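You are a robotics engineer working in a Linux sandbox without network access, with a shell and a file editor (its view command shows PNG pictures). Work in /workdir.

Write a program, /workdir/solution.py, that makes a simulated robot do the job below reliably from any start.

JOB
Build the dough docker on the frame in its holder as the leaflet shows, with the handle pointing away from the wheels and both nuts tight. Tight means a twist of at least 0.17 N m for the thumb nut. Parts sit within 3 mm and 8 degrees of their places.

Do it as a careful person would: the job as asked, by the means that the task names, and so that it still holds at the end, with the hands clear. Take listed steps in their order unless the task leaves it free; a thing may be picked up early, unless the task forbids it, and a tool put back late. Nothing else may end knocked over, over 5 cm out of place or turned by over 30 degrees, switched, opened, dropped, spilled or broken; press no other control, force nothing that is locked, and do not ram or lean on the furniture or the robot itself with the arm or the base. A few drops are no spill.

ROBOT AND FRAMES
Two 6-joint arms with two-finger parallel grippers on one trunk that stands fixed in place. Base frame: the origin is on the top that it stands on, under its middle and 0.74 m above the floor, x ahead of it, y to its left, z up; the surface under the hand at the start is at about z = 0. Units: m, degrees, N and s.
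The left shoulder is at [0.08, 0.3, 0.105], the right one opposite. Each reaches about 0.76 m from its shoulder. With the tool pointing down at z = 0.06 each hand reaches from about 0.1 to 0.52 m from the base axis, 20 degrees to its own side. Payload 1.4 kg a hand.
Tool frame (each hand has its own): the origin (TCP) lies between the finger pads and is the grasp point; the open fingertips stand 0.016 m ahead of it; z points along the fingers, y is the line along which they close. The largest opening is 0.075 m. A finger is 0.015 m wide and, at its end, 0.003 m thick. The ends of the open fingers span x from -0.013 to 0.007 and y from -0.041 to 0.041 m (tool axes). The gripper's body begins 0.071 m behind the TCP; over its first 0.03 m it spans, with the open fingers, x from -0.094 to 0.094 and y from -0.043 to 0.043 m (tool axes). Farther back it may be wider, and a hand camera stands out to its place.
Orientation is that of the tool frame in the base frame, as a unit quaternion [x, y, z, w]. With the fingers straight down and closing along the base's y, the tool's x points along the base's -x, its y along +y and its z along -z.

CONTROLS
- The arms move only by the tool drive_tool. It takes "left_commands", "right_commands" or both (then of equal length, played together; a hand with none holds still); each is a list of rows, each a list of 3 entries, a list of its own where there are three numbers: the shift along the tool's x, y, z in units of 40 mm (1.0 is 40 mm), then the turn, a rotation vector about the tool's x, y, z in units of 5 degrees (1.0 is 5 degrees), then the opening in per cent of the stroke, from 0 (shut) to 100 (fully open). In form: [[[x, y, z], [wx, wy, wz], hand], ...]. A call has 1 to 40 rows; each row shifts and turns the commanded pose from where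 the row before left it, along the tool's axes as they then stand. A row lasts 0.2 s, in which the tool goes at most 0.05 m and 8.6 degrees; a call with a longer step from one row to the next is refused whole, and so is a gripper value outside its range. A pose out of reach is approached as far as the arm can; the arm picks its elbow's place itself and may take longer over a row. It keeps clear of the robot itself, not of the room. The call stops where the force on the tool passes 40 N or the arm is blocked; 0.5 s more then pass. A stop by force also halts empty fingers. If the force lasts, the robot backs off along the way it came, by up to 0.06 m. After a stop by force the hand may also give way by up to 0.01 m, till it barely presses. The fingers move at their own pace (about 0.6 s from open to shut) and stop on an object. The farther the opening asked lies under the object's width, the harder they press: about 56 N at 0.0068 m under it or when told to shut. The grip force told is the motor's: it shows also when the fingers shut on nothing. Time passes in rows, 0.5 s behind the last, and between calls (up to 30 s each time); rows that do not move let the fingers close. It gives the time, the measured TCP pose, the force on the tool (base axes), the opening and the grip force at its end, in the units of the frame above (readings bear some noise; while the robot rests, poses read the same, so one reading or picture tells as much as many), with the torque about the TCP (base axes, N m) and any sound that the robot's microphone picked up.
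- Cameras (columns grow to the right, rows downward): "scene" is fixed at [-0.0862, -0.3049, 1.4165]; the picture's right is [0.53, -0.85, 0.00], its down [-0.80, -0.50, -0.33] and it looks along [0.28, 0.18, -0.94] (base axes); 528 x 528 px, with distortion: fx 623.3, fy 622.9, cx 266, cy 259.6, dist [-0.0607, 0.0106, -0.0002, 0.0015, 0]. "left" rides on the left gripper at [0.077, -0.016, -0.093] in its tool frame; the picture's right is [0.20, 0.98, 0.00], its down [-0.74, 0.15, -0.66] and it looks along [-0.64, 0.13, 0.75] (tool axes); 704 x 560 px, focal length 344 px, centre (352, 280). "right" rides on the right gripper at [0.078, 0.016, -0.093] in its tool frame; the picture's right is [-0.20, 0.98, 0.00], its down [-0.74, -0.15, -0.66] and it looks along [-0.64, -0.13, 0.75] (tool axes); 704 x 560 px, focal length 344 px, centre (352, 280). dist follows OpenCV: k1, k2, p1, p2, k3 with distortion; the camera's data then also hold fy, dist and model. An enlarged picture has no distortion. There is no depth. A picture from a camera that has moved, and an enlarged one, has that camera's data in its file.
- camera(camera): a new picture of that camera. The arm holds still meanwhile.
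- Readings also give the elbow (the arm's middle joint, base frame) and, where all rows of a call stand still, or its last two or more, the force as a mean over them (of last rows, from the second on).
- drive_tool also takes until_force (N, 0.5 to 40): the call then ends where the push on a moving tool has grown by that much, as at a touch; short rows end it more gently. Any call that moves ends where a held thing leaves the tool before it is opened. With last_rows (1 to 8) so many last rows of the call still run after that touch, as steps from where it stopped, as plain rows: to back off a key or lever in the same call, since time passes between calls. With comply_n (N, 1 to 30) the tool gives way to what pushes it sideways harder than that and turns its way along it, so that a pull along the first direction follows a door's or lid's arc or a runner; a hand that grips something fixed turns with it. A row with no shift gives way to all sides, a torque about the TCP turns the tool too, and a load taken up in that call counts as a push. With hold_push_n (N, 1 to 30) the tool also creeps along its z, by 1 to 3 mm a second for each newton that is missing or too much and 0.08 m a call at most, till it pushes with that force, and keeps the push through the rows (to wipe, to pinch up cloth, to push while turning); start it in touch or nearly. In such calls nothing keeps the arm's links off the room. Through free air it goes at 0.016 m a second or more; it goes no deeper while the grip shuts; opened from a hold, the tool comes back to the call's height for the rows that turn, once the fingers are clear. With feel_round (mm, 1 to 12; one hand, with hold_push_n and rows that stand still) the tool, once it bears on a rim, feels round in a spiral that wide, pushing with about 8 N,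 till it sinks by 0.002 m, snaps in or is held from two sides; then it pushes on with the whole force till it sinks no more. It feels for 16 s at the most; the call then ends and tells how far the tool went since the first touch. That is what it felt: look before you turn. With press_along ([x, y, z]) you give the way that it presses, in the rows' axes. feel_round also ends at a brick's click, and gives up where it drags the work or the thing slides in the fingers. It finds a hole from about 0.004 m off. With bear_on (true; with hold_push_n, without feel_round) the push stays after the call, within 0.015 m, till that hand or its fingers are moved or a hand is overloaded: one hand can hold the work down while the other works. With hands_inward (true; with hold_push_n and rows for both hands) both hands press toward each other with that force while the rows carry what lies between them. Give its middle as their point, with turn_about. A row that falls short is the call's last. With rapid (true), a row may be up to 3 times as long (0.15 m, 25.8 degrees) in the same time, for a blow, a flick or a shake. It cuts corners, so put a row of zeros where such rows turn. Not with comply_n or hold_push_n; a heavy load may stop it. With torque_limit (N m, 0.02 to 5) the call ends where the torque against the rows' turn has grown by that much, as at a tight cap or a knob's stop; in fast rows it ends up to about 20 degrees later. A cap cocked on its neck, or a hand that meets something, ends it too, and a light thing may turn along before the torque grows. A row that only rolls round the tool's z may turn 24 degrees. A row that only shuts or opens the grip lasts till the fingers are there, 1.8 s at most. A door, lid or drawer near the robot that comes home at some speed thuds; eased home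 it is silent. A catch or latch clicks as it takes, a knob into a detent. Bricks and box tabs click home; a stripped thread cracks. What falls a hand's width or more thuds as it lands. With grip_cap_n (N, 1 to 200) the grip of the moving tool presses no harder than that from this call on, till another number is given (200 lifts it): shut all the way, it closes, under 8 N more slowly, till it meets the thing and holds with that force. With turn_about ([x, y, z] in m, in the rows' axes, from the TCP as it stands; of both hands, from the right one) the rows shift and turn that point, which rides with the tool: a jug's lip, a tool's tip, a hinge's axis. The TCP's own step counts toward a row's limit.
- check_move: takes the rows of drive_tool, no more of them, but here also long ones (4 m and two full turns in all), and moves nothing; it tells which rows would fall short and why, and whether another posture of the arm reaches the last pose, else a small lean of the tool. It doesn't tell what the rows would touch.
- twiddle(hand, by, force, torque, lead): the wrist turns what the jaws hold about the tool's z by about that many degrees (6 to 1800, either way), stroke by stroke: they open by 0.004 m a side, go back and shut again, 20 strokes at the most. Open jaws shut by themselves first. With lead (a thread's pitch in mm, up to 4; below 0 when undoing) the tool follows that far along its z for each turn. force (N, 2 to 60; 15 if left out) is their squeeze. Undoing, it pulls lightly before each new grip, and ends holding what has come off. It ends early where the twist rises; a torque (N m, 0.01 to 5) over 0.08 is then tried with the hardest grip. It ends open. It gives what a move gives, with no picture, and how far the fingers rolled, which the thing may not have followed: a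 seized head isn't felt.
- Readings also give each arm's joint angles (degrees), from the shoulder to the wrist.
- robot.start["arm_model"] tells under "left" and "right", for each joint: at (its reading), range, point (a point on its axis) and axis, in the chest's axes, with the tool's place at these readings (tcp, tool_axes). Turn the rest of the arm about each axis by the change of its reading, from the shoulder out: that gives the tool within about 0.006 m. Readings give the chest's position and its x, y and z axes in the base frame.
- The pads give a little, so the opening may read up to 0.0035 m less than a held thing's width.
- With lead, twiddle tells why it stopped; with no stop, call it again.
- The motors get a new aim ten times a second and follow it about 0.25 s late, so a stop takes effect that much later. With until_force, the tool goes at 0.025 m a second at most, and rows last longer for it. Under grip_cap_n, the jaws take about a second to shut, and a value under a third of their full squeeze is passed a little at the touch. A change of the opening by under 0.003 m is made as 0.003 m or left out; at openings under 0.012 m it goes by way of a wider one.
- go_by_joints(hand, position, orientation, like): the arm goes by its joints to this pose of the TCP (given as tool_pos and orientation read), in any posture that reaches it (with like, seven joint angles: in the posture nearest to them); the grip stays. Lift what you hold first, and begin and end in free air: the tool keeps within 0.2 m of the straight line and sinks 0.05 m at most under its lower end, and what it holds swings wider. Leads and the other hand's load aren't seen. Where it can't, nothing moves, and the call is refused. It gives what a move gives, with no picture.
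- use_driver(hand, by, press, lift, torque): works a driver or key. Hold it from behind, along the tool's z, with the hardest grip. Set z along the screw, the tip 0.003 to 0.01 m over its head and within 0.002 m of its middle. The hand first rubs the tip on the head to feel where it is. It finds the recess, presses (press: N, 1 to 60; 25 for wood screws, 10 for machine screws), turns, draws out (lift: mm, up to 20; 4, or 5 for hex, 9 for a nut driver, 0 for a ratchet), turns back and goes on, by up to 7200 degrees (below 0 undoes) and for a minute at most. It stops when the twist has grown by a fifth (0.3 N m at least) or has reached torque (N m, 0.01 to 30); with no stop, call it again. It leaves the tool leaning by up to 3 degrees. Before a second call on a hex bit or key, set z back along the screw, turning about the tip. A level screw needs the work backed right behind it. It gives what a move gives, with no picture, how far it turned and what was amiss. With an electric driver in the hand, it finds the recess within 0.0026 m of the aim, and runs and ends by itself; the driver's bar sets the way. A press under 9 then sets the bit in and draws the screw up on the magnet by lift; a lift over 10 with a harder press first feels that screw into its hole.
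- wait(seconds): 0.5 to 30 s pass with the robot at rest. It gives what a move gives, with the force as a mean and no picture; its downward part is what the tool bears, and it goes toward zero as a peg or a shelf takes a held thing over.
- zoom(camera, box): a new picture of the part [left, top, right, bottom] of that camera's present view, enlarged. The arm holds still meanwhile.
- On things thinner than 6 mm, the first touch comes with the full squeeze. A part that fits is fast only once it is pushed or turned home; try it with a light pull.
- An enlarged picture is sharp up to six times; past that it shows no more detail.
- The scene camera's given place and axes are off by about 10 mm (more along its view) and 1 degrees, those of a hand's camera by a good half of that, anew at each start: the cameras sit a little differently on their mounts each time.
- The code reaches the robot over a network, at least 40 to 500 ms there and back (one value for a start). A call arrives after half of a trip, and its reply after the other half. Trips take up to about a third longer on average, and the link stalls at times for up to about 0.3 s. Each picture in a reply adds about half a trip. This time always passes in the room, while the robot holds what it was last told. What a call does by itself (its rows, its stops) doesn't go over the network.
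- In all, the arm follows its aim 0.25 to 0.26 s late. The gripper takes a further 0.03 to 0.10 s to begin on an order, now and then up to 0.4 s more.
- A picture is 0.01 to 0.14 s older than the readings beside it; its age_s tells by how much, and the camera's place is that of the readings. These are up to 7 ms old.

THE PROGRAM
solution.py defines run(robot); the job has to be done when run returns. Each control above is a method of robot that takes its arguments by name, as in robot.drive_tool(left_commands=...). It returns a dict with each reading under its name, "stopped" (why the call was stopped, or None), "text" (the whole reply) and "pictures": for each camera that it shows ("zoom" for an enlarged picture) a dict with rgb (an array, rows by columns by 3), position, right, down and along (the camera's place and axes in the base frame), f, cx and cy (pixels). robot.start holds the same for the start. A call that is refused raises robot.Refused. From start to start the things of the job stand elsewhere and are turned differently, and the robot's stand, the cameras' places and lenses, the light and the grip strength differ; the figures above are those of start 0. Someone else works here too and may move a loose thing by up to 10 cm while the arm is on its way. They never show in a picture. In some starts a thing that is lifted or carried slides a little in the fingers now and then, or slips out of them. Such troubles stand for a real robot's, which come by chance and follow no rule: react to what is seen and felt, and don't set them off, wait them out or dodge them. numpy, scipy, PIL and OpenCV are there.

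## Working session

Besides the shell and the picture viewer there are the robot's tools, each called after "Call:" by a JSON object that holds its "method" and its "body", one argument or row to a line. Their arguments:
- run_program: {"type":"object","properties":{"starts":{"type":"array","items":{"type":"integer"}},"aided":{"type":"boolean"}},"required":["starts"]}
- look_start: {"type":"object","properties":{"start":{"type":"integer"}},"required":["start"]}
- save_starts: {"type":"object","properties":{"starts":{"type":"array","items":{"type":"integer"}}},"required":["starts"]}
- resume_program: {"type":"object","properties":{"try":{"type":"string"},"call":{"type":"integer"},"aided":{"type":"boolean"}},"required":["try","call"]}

Start 0 reads:
clock: 0.0
left_tool_pos: [0.3958, 0.297, 0.1092]
left_orientation: [-0.001, 1.0, -0.002, -0.01]
left_wrist_force: [-0.4, -1.0, -1.1]
left_wrist_torque: [0.01, 0.0, -0.02]
left_width: 0.075
left_grip_force: 0.3
left_joint angles: [0.4, 25.1, 0.0, 77.6, 78.4, 89.8, 0.4]
left_elbow: [0.1917, 0.2991, 0.344]
right_tool_pos: [0.3978, -0.2958, 0.1285]
right_orientation: [-0.001, 1.0, 0.003, 0.001]
right_wrist_force: [0.4, 0.5, -0.1]
right_wrist_torque: [0.0, -0.01, 0.01]
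right_width: 0.075
right_grip_force: 0.1
right_joint angles: [0.5, 24.7, 0.0, 73.6, 81.6, 89.6, 0.4]
right_elbow: [0.19, -0.2991, 0.3449]
chest position: [0.0001, -0.0, 0.1051]
chest axes: [[1.0, 0.0, 0.0], [0.0, 1.0, 0.0], [0.0, 0.0, 1.0]]
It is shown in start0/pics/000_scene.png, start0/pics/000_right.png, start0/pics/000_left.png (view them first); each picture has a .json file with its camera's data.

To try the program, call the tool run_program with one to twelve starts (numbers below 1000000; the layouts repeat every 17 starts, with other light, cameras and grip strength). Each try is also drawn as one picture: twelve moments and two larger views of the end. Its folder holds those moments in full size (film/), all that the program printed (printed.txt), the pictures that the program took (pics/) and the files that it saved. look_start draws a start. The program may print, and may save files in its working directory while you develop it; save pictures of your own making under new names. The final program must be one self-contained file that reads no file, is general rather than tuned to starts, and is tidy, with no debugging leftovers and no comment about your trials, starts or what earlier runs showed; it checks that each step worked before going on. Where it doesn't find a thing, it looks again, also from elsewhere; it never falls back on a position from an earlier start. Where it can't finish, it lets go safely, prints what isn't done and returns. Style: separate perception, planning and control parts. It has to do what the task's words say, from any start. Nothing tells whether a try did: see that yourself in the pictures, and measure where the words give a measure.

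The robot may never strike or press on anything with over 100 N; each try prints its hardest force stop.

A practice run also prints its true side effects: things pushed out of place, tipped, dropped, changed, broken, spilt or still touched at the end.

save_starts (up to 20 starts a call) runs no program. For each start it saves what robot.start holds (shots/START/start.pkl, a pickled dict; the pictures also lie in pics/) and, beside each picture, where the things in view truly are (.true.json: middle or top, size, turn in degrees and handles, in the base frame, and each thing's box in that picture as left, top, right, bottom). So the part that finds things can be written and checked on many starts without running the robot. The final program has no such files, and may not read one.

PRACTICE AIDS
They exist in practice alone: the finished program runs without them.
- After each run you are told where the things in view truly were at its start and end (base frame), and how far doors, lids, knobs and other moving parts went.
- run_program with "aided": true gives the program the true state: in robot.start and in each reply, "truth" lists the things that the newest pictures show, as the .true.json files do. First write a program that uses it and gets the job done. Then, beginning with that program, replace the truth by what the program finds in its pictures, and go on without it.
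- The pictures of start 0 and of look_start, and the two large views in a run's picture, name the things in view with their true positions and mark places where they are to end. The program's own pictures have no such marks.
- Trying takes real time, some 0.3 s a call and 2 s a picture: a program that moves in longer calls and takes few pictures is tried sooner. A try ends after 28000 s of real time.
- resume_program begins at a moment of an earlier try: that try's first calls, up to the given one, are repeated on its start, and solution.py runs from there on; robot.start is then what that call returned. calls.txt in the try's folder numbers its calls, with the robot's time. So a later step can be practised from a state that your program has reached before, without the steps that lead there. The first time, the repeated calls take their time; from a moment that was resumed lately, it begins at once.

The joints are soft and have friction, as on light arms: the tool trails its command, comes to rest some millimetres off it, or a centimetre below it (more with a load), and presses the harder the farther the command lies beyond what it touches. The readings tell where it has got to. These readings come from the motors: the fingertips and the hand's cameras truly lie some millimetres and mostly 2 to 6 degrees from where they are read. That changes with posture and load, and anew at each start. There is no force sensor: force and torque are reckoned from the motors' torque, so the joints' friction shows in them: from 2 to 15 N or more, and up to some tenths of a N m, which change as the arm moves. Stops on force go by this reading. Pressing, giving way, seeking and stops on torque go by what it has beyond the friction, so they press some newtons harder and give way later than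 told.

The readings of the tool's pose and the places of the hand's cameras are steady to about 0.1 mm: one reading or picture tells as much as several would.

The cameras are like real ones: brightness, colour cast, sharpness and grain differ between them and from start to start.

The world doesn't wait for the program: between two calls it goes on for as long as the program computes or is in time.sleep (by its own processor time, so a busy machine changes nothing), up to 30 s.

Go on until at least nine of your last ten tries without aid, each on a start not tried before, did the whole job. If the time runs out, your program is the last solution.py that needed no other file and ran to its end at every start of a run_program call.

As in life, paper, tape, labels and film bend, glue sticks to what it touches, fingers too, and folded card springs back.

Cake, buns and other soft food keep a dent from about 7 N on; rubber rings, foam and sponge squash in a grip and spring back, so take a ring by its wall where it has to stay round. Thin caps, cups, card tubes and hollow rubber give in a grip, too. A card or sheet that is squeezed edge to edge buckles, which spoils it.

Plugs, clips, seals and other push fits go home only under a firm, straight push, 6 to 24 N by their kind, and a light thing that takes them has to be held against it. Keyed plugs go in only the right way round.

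```bash
cd /workdir; ls -laR . | head -50; cat start0/pics/*.json; nproc; free -g; python3 -c "import cv2, scipy, numpy; print(cv2.__version__, scipy.__version__, numpy.__version__)"; pip list 2>/dev/null
```

```text
.:
total 16
drwxr-xr-x  4 agent agent 4096 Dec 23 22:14 .
drwxr-xr-x 22 root  root  4096 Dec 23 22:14 ..
drwxr-xr-x  2 agent agent 4096 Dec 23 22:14 pics
drwxr-xr-x  3 agent agent 4096 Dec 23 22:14 start0

./pics:
total 8
drwxr-xr-x 2 agent agent 4096 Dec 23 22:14 .
drwxr-xr-x 4 agent agent 4096 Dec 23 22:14 ..

./start0:
total 12
drwxr-xr-x 3 agent agent 4096 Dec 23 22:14 .
drwxr-xr-x 4 agent agent 4096 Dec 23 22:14 ..
drwxr-xr-x 2 agent agent 4096 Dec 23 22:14 pics

./start0/pics:
total 1444
drwxr-xr-x 2 agent agent   4096 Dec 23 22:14 .
drwxr-xr-x 3 agent agent   4096 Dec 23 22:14 ..
-rw-r--r-- 1 agent agent    197 Jan  1  1970 000_left.json
-rw-r--r-- 1 agent agent 572670 Jan  1  1970 000_left.png
-rw-r--r-- 1 agent agent    200 Jan  1  1970 000_right.json
-rw-r--r-- 1 agent agent 467819 Jan  1  1970 000_right.png
-rw-r--r-- 1 agent agent    279 Jan  1  1970 000_scene.json
-rw-r--r-- 1 agent agent 412127 Jan  1  1970 000_scene.png
{"position": [0.3187, 0.2813, 0.204], "right": [-0.2046, 0.9788, 0.0007], "down": [0.7513, 0.1565, 0.6412], "along": [0.6275, 0.1318, -0.7674], "f": 344.4, "cx": 352.0, "cy": 280.0, "age_s": 0.031}{"position": [0.3195, -0.2815, 0.2226], "right": [0.2007, 0.9796, 0.0075], "down": [0.7377, -0.1562, 0.6568], "along": [0.6446, -0.1263, -0.7541], "f": 344.4, "cx": 352.0, "cy": 280.0, "age_s": 0.037}{"position": [-0.0862, -0.3049, 1.4165], "right": [0.5305, -0.8477, 0.0], "down": [-0.7988, -0.4999, -0.3347], "along": [0.2837, 0.1776, -0.9423], "f": 623.3, "cx": 266.0, "cy": 259.6, "fy": 622.9, "dist": [-0.0607, 0.0106, -0.0002, 0.0015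, 0], "model": "radial", "age_s": 0.072}2
               total        used        free      shared  buff/cache   available
Mem:               3           0           3           0           0           3
Swap:              0           0           0
4.12.0 1.16.1 2.3.5
```

View /workdir/start0/pics/000_scene.png

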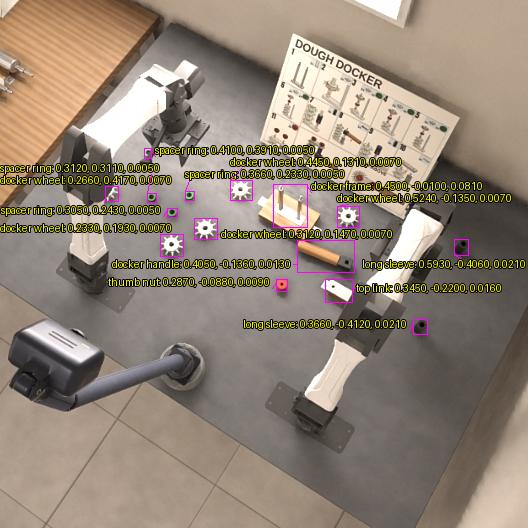

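View /workdir/start0/pics/000_right.png

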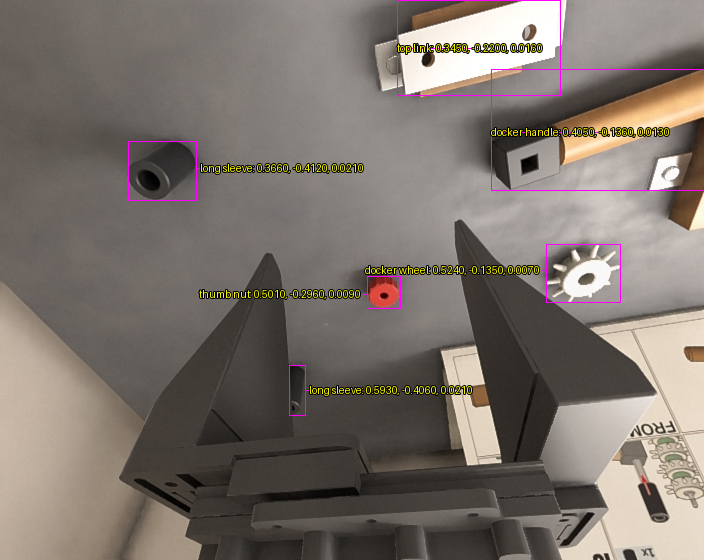

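View /workdir/start0/pics/000_left.png

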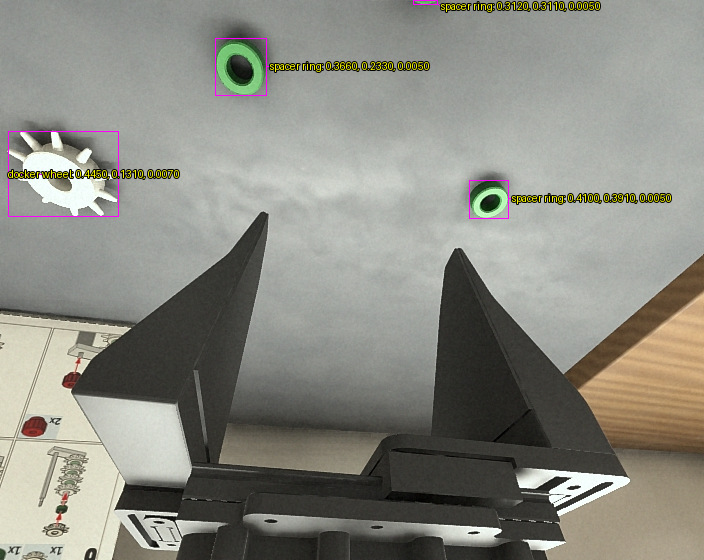

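Call:
{"method": "save_starts", "body": {
  "starts": [0,1,2,3,4,5,6,7,8,9,10,11,12,13,14,15,16]
}}

```text
shots/0: start.pkl, pics/000_scene.true.json, pics/000_right.true.json, pics/000_left.true.json
shots/1: start.pkl, pics/000_scene.true.json, pics/000_right.true.json, pics/000_left.true.json
shots/2: start.pkl, pics/000_scene.true.json, pics/000_right.true.json, pics/000_left.true.json
shots/3: start.pkl, pics/000_scene.true.json, pics/000_right.true.json, pics/000_left.true.json
shots/4: start.pkl, pics/000_scene.true.json, pics/000_right.true.json, pics/000_left.true.json
shots/5: start.pkl, pics/000_scene.true.json, pics/000_right.true.json, pics/000_left.true.json
shots/6: start.pkl, pics/000_scene.true.json, pics/000_right.true.json, pics/000_left.true.json
shots/7: start.pkl, pics/000_scene.true.json, pics/000_right.true.json, pics/000_left.true.json
shots/8: start.pkl, pics/000_scene.true.json, pics/000_right.true.json, pics/000_left.true.json
shots/9: start.pkl, pics/000_scene.true.json, pics/000_right.true.json, pics/000_left.true.json
shots/10: start.pkl, pics/000_scene.true.json, pics/000_right.true.json, pics/000_left.true.json
shots/11: start.pkl, pics/000_scene.true.json, pics/000_right.true.json, pics/000_left.true.json
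shots/12: start.pkl, pics/000_scene.true.json, pics/000_right.true.json, pics/000_left.true.json
shots/13: start.pkl, pics/000_scene.true.json, pics/000_right.true.json, pics/000_left.true.json
shots/14: start.pkl, pics/000_scene.true.json, pics/000_right.true.json, pics/000_left.true.json
shots/15: start.pkl, pics/000_scene.true.json, pics/000_right.true.json, pics/000_left.true.json
shots/16: start.pkl, pics/000_scene.true.json, pics/000_right.true.json, pics/000_left.true.json
```

```bash
cd /workdir; cat > solution.py <<'EOF'
import numpy as np
from PIL import Image
def run(robot):
    s = robot.start
    for k,v in s.items():
        if k not in ('pictures',): print(k, v)
    r = robot.zoom(camera='scene', box=[255,20,475,240])
    print(r['text'])
    print({k:v for k,v in r['pictures']['zoom'].items() if k!='rgb'})
    r = robot.zoom(camera='scene', box=[260,30,370,140])
    r = robot.zoom(camera='scene', box=[350,70,460,180])
    r = robot.zoom(camera='scene', box=[250,100,360,210])
    r = robot.zoom(camera='scene', box=[340,130,450,240])
    r = robot.zoom(camera='scene', box=[250,160,340,250])
    r = robot.zoom(camera='scene', box=[270,220,370,320])
EOF
```

```text
(no output)
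```

Call:
{"method": "run_program", "body": {
  "starts": [0],
  "aided": true
}}

```text
start 0: the program ran to its end; ended at 1 s after 7 calls; force stops 0; side effects: none; picture: runs/002_start0/film.png
truly, at the start (base frame, m): docker wheel middle [0.524, -0.135, 0.007], turned 58.0 degrees; spacer ring middle [0.41, 0.391, 0.005], turned -180.0 degrees; docker wheel middle [0.266, 0.417, 0.007], turned 150.0 degrees; spacer ring middle [0.305, 0.243, 0.005], turned 13.0 degrees; docker wheel middle [0.233, 0.193, 0.007], turned 3.0 degrees; spacer ring middle [0.366, 0.233, 0.005], turned -22.0 degrees; docker wheel middle [0.312, 0.147, 0.007], turned -101.0 degrees; spacer ring middle [0.312, 0.311, 0.005], turned 64.0 degrees; docker wheel middle [0.445, 0.131, 0.007], turned -150.0 degrees; long sleeve middle [0.366, -0.412, 0.021], turned -48.0 degrees; long sleeve middle [0.593, -0.406, 0.021], turned -81.0 degrees; docker handle middle [0.405, -0.136, 0.013], turned 98.0 degrees; top link middle [0.345, -0.22, 0.016], turned -90.0 degrees; thumb nut middle [0.501, -0.296, 0.009], turned 165.0 degrees; thumb nut middle [0.287, -0.088, 0.009], turned 102.0 degrees; docker frame middle [0.45, -0.01, 0.081], turned -90.0 degrees
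truly, at the end (base frame, m): docker wheel middle [0.524, -0.135, 0.007], turned 58.0 degrees; spacer ring middle [0.41, 0.391, 0.005], turned -180.0 degrees; docker wheel middle [0.266, 0.417, 0.007], turned 150.0 degrees; spacer ring middle [0.305, 0.243, 0.005], turned 13.0 degrees; docker wheel middle [0.233, 0.193, 0.007], turned 3.0 degrees; spacer ring middle [0.366, 0.233, 0.005], turned -22.0 degrees; docker wheel middle [0.312, 0.147, 0.007], turned -101.0 degrees; spacer ring middle [0.312, 0.311, 0.005], turned 64.0 degrees; docker wheel middle [0.445, 0.131, 0.007], turned -150.0 degrees; long sleeve middle [0.366, -0.412, 0.021], turned -48.0 degrees; long sleeve middle [0.593, -0.406, 0.021], turned -81.0 degrees; docker handle middle [0.405, -0.136, 0.013], turned 98.0 degrees; top link middle [0.345, -0.22, 0.016], turned -90.0 degrees; thumb nut middle [0.501, -0.296, 0.009], turned 165.0 degrees; thumb nut middle [0.287, -0.088, 0.009], turned 102.0 degrees; docker frame middle [0.45, -0.01, 0.081], turned -90.0 degrees
021], 'size': [0.023, 0.023, 0.043], 'yaw': -81.0, 'tilt': 0, 'foot_top_z': [0.0, 0.043]}, {'name': 'docker handle', 'centre': [0.405, -0.136, 0.013], 'size': [0.138, 0.026, 0.026], 'yaw': 98.0, 'tilt': 0, 'foot_top_z': [0.0, 0.026]}, {'name': 'top link', 'centre': [0.345, -0.22, 0.016], 'size': [0.08, 0.028, 0.008], 'yaw': -90.0, 'tilt': 0, 'foot_top_z': [0.012, 0.02]}, {'name': 'thumb nut', 'centre': [0.501, -0.296, 0.009], 'size': [0.024, 0.024, 0.017], 'yaw': 165.0, 'tilt': 0, 'foot_top_z': [0.0, 0.017]}, {'name': 'thumb nut', 'centre': [0.287, -0.088, 0.009], 'size': [0.024, 0.024, 0.017], 'yaw': 102.0, 'tilt': 0, 'foot_top_z': [0.0, 0.017]}, {'name': 'docker frame', 'centre': [0.45, -0.01, 0.081], 'size': [0.08, 0.028, 0.137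], 'yaw': -90.0, 'tilt': 0, 'foot_top_z': [0.013, 0.15]}]
arm_model {'left': {'at': [0.35, 25.11, 0.0, 77.6, 78.39, 89.78, 0.42], 'range': [[-148.0, 173.0], [-88.0, 118.0], [0.0, 0.0], [2.0, 175.0], [-88.0, 88.0], [2.0, 178.0], [-118.0, 118.0]], 'point': [[0.06, 0.3, -0.0409], [0.08, 0.2999, 0.0], [0.08, 0.2999, 0.0], [0.192, 0.2992, 0.2391], [0.4442, 0.2976, 0.2437], [0.4823, 0.2974, 0.169], [0.4421, 0.2975, 0.1344]], 'axis': [[0.0, 0.0, -1.0], [0.0061, 1.0, 0.0], [0.0, 0.0, 0.0], [0.0061, 1.0, 0.0], [0.0061, 1.0, 0.0], [0.9998, -0.0061, -0.0192], [0.0192, 0.0038, 0.9998]], 'slides': [False, False, False, False, False, False, False], 'tcp': [0.3956, 0.297, 0.0043], 'tool_axes': [[-0.9998, -0.0012, 0.0192], [-0.0013, 1.0, -0.0037], [-0.0192, -0.0038, -0.9998]]}, 'right': {'at': [0.46, 24.7, 0.0, 73.57, 81.6, 89.62, 0.36], 'range': [[-148.0, 173.0], [-88.0, 118.0], [0.0, 0.0], [2.0, 175.0], [-88.0, 88.0], [2.0, 178.0], [-118.0, 118.0]], 'point': [[0.06, -0.3, -0.0409], [0.08, -0.2998, 0.0], [0.08, -0.2998, 0.0], [0.1903, -0.2989, 0.2399], [0.4414, -0.2969, 0.264], [0.4811, -0.2966, 0.1901], [0.4416, -0.2967, 0.1547]], 'axis': [[0.0, 0.0, 1.0], [-0.0081, 1.0, 0.0], [0.0, 0.0, 0.0], [-0.0081, 1.0, 0.0], [-0.0081, 1.0, 0.0], [-1.0, -0.0081, -0.0024], [0.0023, 0.0067, -1.0]], 'slides': [False, False, False, False, False, False, False], 'tcp': [0.3979, -0.2959, 0.0236], 'tool_axes': [[-1.0, -0.0017, -0.0024], [-0.0017, 1.0, 0.0067], [0.0023, 0.0067, -1.0]]}}
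2.36 times; it has an f, cx and cy of its own
{'position': array([-0.0862, -0.3049,  1.4165]), 'right': array([ 0.5305, -0.8477,  0.    ]), 'down': array([-0.7988, -0.4999, -0.3347]), 'along': array([ 0.2837,  0.1776, -0.9423]), 'f': 1472.0, 'cx': 27.1, 'cy': 574.3, 'age_s': 0.038}
```

```bash
cd /workdir; find runs -type f | head -60; cat runs/002_start0/printed.txt | head -c 6000; cat runs/002_start0/calls.txt; cat shots/0/pics/000_scene.true.json
```

```text
runs/002_start0/film/01_0s.png
runs/002_start0/film/06_1s.png
runs/002_start0/film/03_0s.png
runs/002_start0/film/08_1s.png
runs/002_start0/film/11_1s.png
runs/002_start0/film/02_0s.png
runs/002_start0/film/00_0s.png
runs/002_start0/film/04_0s.png
runs/002_start0/film/07_1s.png
runs/002_start0/film/10_1s.png
runs/002_start0/film/05_0s.png
runs/002_start0/film/09_1s.png
runs/002_start0/calls.txt
runs/002_start0/solution.py
runs/002_start0/printed.txt
runs/002_start0/pics/007_zoom.json
runs/002_start0/pics/004_zoom.png
runs/002_start0/pics/000_scene.png
runs/002_start0/pics/003_zoom.json
runs/002_start0/pics/005_zoom.png
runs/002_start0/pics/000_left.json
runs/002_start0/pics/000_left.png
runs/002_start0/pics/002_zoom.json
runs/002_start0/pics/000_scene.json
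runs/002_start0/pics/007_zoom.png
runs/002_start0/pics/000_right.png
runs/002_start0/pics/001_zoom.png
runs/002_start0/pics/001_zoom.json
runs/002_start0/pics/006_zoom.json
runs/002_start0/pics/006_zoom.png
runs/002_start0/pics/004_zoom.json
runs/002_start0/pics/003_zoom.png
runs/002_start0/pics/002_zoom.png
runs/002_start0/pics/005_zoom.json
runs/002_start0/pics/000_right.json
runs/002_start0/film.png
stopped None
text clock: 0.0
left_tool_pos: [0.3958, 0.297, 0.1092]
left_orientation: [-0.001, 1.0, -0.002, -0.01]
left_wrist_force: [-0.4, -1.0, -1.1]
left_wrist_torque: [0.01, 0.0, -0.02]
left_width: 0.075
left_grip_force: 0.3
left_joint angles: [0.4, 25.1, 0.0, 77.6, 78.4, 89.8, 0.4]
left_elbow: [0.1917, 0.2991, 0.344]
right_tool_pos: [0.3978, -0.2958, 0.1285]
right_orientation: [-0.001, 1.0, 0.003, 0.001]
right_wrist_force: [0.4, 0.5, -0.1]
right_wrist_torque: [0.0, -0.01, 0.01]
right_width: 0.075
right_grip_force: 0.1
right_joint angles: [0.5, 24.7, 0.0, 73.6, 81.6, 89.6, 0.4]
right_elbow: [0.19, -0.2991, 0.3449]
chest position: [0.0001, -0.0, 0.1051]
chest axes: [[1.0, 0.0, 0.0], [0.0, 1.0, 0.0], [0.0, 0.0, 1.0]]
clock 0.0
left_tool_pos [0.3958, 0.297, 0.1092]
left_orientation [-0.001, 1.0, -0.002, -0.01]
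left_wrist_force [-0.4, -1.0, -1.1]
left_wrist_torque [0.01, 0.0, -0.02]
left_width 0.075
left_grip_force 0.3
left_joint angles [0.4, 25.1, 0.0, 77.6, 78.4, 89.8, 0.4]
left_elbow [0.1917, 0.2991, 0.344]
right_tool_pos [0.3978, -0.2958, 0.1285]
right_orientation [-0.001, 1.0, 0.003, 0.001]
right_wrist_force [0.4, 0.5, -0.1]
right_wrist_torque [0.0, -0.01, 0.01]
right_width 0.075
right_grip_force 0.1
right_joint angles [0.5, 24.7, 0.0, 73.6, 81.6, 89.6, 0.4]
right_elbow [0.19, -0.2991, 0.3449]
chest position [0.0001, -0.0, 0.1051]
chest axes [[1.0, 0.0, 0.0], [0.0, 1.0, 0.0], [0.0, 0.0, 1.0]]
truth [{'name': 'docker wheel', 'centre': [0.524, -0.135, 0.007], 'size': [0.056, 0.054, 0.014], 'yaw': 58.0, 'tilt': 0, 'foot_top_z': [0.0, 0.014]}, {'name': 'spacer ring', 'centre': [0.41, 0.391, 0.005], 'size': [0.023, 0.023, 0.01], 'yaw': -180.0, 'tilt': 0, 'foot_top_z': [0.0, 0.01]}, {'name': 'docker wheel', 'centre': [0.266, 0.417, 0.007], 'size': [0.056, 0.054, 0.014], 'yaw': 150.0, 'tilt': 0, 'foot_top_z': [0.0, 0.014]}, {'name': 'spacer ring', 'centre': [0.305, 0.243, 0.005], 'size': [0.023, 0.023, 0.01], 'yaw': 13.0, 'tilt': 0, 'foot_top_z': [0.0, 0.01]}, {'name': 'docker wheel', 'centre': [0.233, 0.193, 0.007], 'size': [0.056, 0.054, 0.014], 'yaw': 3.0, 'tilt': 0, 'foot_top_z': [0.0, 0.014]}, {'name': 'spacer ring', 'centre': [0.366, 0.233, 0.005], 'size': [0.023, 0.023, 0.01], 'yaw': -22.0, 'tilt': 0, 'foot_top_z': [0.0, 0.01]}, {'name': 'docker wheel', 'centre': [0.312, 0.147, 0.007], 'size': [0.056, 0.054, 0.014], 'yaw': -101.0, 'tilt': 0, 'foot_top_z': [0.0, 0.014]}, {'name': 'spacer ring', 'centre': [0.312, 0.311, 0.005], 'size': [0.023, 0.023, 0.01], 'yaw': 64.0, 'tilt': 0, 'foot_top_z': [0.0, 0.01]}, {'name': 'docker wheel', 'centre': [0.445, 0.131, 0.007], 'size': [0.056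, 0.054, 0.014], 'yaw': -150.0, 'tilt': 0, 'foot_top_z': [0.0, 0.014]}, {'name': 'long sleeve', 'centre': [0.366, -0.412, 0.021], 'size': [0.023, 0.023, 0.043], 'yaw': -48.0, 'tilt': 0, 'foot_top_z': [0.0, 0.043]}, {'name': 'long sleeve', 'centre': [0.593, -0.406, 0.021], 'size': [0.023, 0.023, 0.043], 'yaw': -81.0, 'tilt': 0, 'foot_top_z': [0.0, 0.043]}, {'name': 'docker handle', 'centre': [0.405, -0.136, 0.013], 'size': [0.138, 0.026, 0.026], 'yaw': 98.0, 'tilt': 0, 'foot_top_z': [0.0, 0.026]}, {'name': 'top link', 'centre': [0.345, -0.22, 0.016], 'size': [0.08, 0.028, 0.008], 'yaw': -90.0, 'tilt': 0, 'foot_top_z': [0.012, 0.02]}, {'name': 'thumb nut', 'centre': [0.501, -0.296, 0.009], 'size': [0.024, 0.024, 0.017], 'yaw': 165.0, 'tilt': 0, 'foot_top_z': [0.0, 0.017]}, {'name': 'thumb nut', 'centre': [0.287, -0.088, 0.009], 'size': [0.024, 0.024, 0.017], 'yaw': 102.0, 'tilt': 0, 'foot_top_z': [0.0, 0.017]}, {'name': 'docker frame', 'centre': [0.45, -0.01, 0.081], 'size': [0.08, 0.028, 0.137], 'yaw': -90.0, 'tilt': 0, 'foot_top_z': [0.013, 0.15]}]
arm_model {'left': {'at': [0.35, 25.11, 0.0, 77.6, 78.39, 89.78, 0.42], 'range': [[-148.0, 173.0], [-88.0, 118.0], [0.0, 0.0], [2.0, 175.0], [-88.0, 88.0], [2.0, 178.0], [-118.0, 118.0]], 'point': [[0.06, 0.3, -0.0409], [0.08, 0.2999, 0.0], [0.08, 0.2999, 0.0], [0.192, 0.2992, 0.2391], [0.4442, 0.2976, 0.2437], [0.4823, 0.2974, 0.169], [0.4421, 0.2975, 0.1344]], 'axis': [[0.0, 0.0, -1.0], [0.0061, 1.0, 0.0], [0.0, 0.0, 0.0], [0.0061, 1.0, 0.0], [0.0061, 1.0, 0.0], [0.9998, -0.0061, -0.0192], [0.0192, 0.0038, 0.9998]], 'slides': [False, False, False, False, False, False, False], 'tcp': [0.3956, 0.297, 0.0043], 'tool_axes': [[-0.9998, -0.0012, 0.0192], [-0.0013, 1.0, -0.0037], [-0.0192, -0.0038, -0.9998]]}, 'right': {'at': [0.46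, 24.7, 0.0, 73.57, 81.6, 89.62, 0.36], 'range': [[-148.0, 173.0], [-88.0, 118.0], [0.0, 0.0], [2.0, 175.0], [-88.0, 88.0], [2.0, 178.0], [-118.0, 118.0]], 'point': [[0.06, -0.3, -0.0409], [0.08, -0.2998, 0.0], [0.08, -0.2998, 0.0], [0.1903, -0.2989, 0.2399], [0.4414, -0.2969, 0.264], [0.4811, -0.2966, 0.1901], [0.4416, -0.2967, 0.1547]], 'axis': [[0.0, 0.0, 1.0], [-0.0081, 1.0, 0.0], [0.0, 0.0, 0.0], [-0.0081, 1.0, 0.0], [-0.0081, 1.0, 0.0], [-1.0, -0.0081, -0.0024], [0.0023, 0.0067, -1.0]], 'slides': [False, False, False, False, False, False, False], 'tcp': [0.3979, -0.2959, 0.0236], 'tool_axes': [[-1.0, -0.0017, -0.0024], [-0.0017, 1.0, 0.0067], [0.0023, 0.0067, -1.0]]}}
2.36 times; it has an f, cx and cy of its own
{'position': array([-0.0862, -0.3049,  1.4165]), 'right': array([ 0.5305, -0.8477,  0.    ]), 'down': array([-0.7988, -0.4999, -0.3347]), 'along': array([ 0.2837,  0.1776, -0.9423]), 'f': 1472.0, 'cx': 27.1, 'cy': 574.3, 'age_s': 0.038}
1 0.1 s zoom
2 0.2 s zoom
3 0.4 s zoom
4 0.5 s zoom
5 0.7 s zoom
6 0.8 s zoom
7 0.9 s zoom
{"time_s": 0.0, "things": [{"name": "docker wheel", "centre": [0.524, -0.135, 0.007], "size": [0.056, 0.054, 0.014], "yaw": 58.0, "tilt": 0, "foot_top_z": [0.0, 0.014], "box": [337, 206, 359, 227]}, {"name": "spacer ring", "centre": [0.41, 0.391, 0.005], "size": [0.023, 0.023, 0.01], "yaw": -180.0, "tilt": 0, "foot_top_z": [0.0, 0.01], "box": [144, 148, 151, 158]}, {"name": "docker wheel", "centre": [0.266, 0.417, 0.007], "size": [0.056, 0.054, 0.014], "yaw": 150.0, "tilt": 0, "foot_top_z": [0.0, 0.014], "box": [105, 186, 118, 201]}, {"name": "spacer ring", "centre": [0.305, 0.243, 0.005], "size": [0.023, 0.023, 0.01], "yaw": 13.0, "tilt": 0, "foot_top_z": [0.0, 0.01], "box": [167, 208, 177, 217]}, {"name": "docker wheel", "centre": [0.233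, 0.193, 0.007], "size": [0.056, 0.054, 0.014], "yaw": 3.0, "tilt": 0, "foot_top_z": [0.0, 0.014], "box": [160, 234, 183, 256]}, {"name": "spacer ring", "centre": [0.366, 0.233, 0.005], "size": [0.023, 0.023, 0.01], "yaw": -22.0, "tilt": 0, "foot_top_z": [0.0, 0.01], "box": [185, 191, 194, 200]}, {"name": "docker wheel", "centre": [0.312, 0.147, 0.007], "size": [0.056, 0.054, 0.014], "yaw": -101.0, "tilt": 0, "foot_top_z": [0.0, 0.014], "box": [194, 218, 217, 239]}, {"name": "spacer ring", "centre": [0.312, 0.311, 0.005], "size": [0.023, 0.023, 0.01], "yaw": 64.0, "tilt": 0, "foot_top_z": [0.0, 0.01], "box": [147, 193, 156, 202]}, {"name": "docker wheel", "centre": [0.445, 0.131, 0.007], "size": [0.056, 0.054, 0.014], "yaw": -150.0, "tilt": 0, "foot_top_z": [0.0, 0.014], "box": [230, 180, 252, 200]}, {"name": "long sleeve", "centre": [0.366, -0.412, 0.021], "size": [0.023, 0.023, 0.043], "yaw": -48.0, "tilt": 0, "foot_top_z": [0.0, 0.043], "box": [413, 319, 427, 334]}, {"name": "long sleeve", "centre": [0.593, -0.406, 0.021], "size": [0.023, 0.023, 0.043], "yaw": -81.0, "tilt": 0, "foot_top_z": [0.0, 0.043], "box": [454, 239, 468, 255]}, {"name": "docker handle", "centre": [0.405, -0.136, 0.013], "size": [0.138, 0.026, 0.026], "yaw": 98.0, "tilt": 0, "foot_top_z": [0.0, 0.026], "box": [297, 240, 354, 272]}, {"name": "top link", "centre": [0.345, -0.22, 0.016], "size": [0.08, 0.028, 0.008], "yaw": -90.0, "tilt": 0, "foot_top_z": [0.012, 0.02], "box": [325, 279, 352, 302]}, {"name": "thumb nut", "centre": [0.501, -0.296, 0.009], "size": [0.024, 0.024, 0.017], "yaw": 165.0, "tilt": 0, "foot_top_z": [0.0, 0.017]}, {"name": "thumb nut", "centre": [0.287, -0.088, 0.009], "size": [0.024, 0.024, 0.017], "yaw": 102.0, "tilt": 0, "foot_top_z": [0.0, 0.017], "box": [276, 279, 287,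 291]}, {"name": "docker frame", "centre": [0.45, -0.01, 0.081], "size": [0.08, 0.028, 0.137], "yaw": -90.0, "tilt": 0, "foot_top_z": [0.013, 0.15], "box": [273, 184, 307, 227]}]}
```

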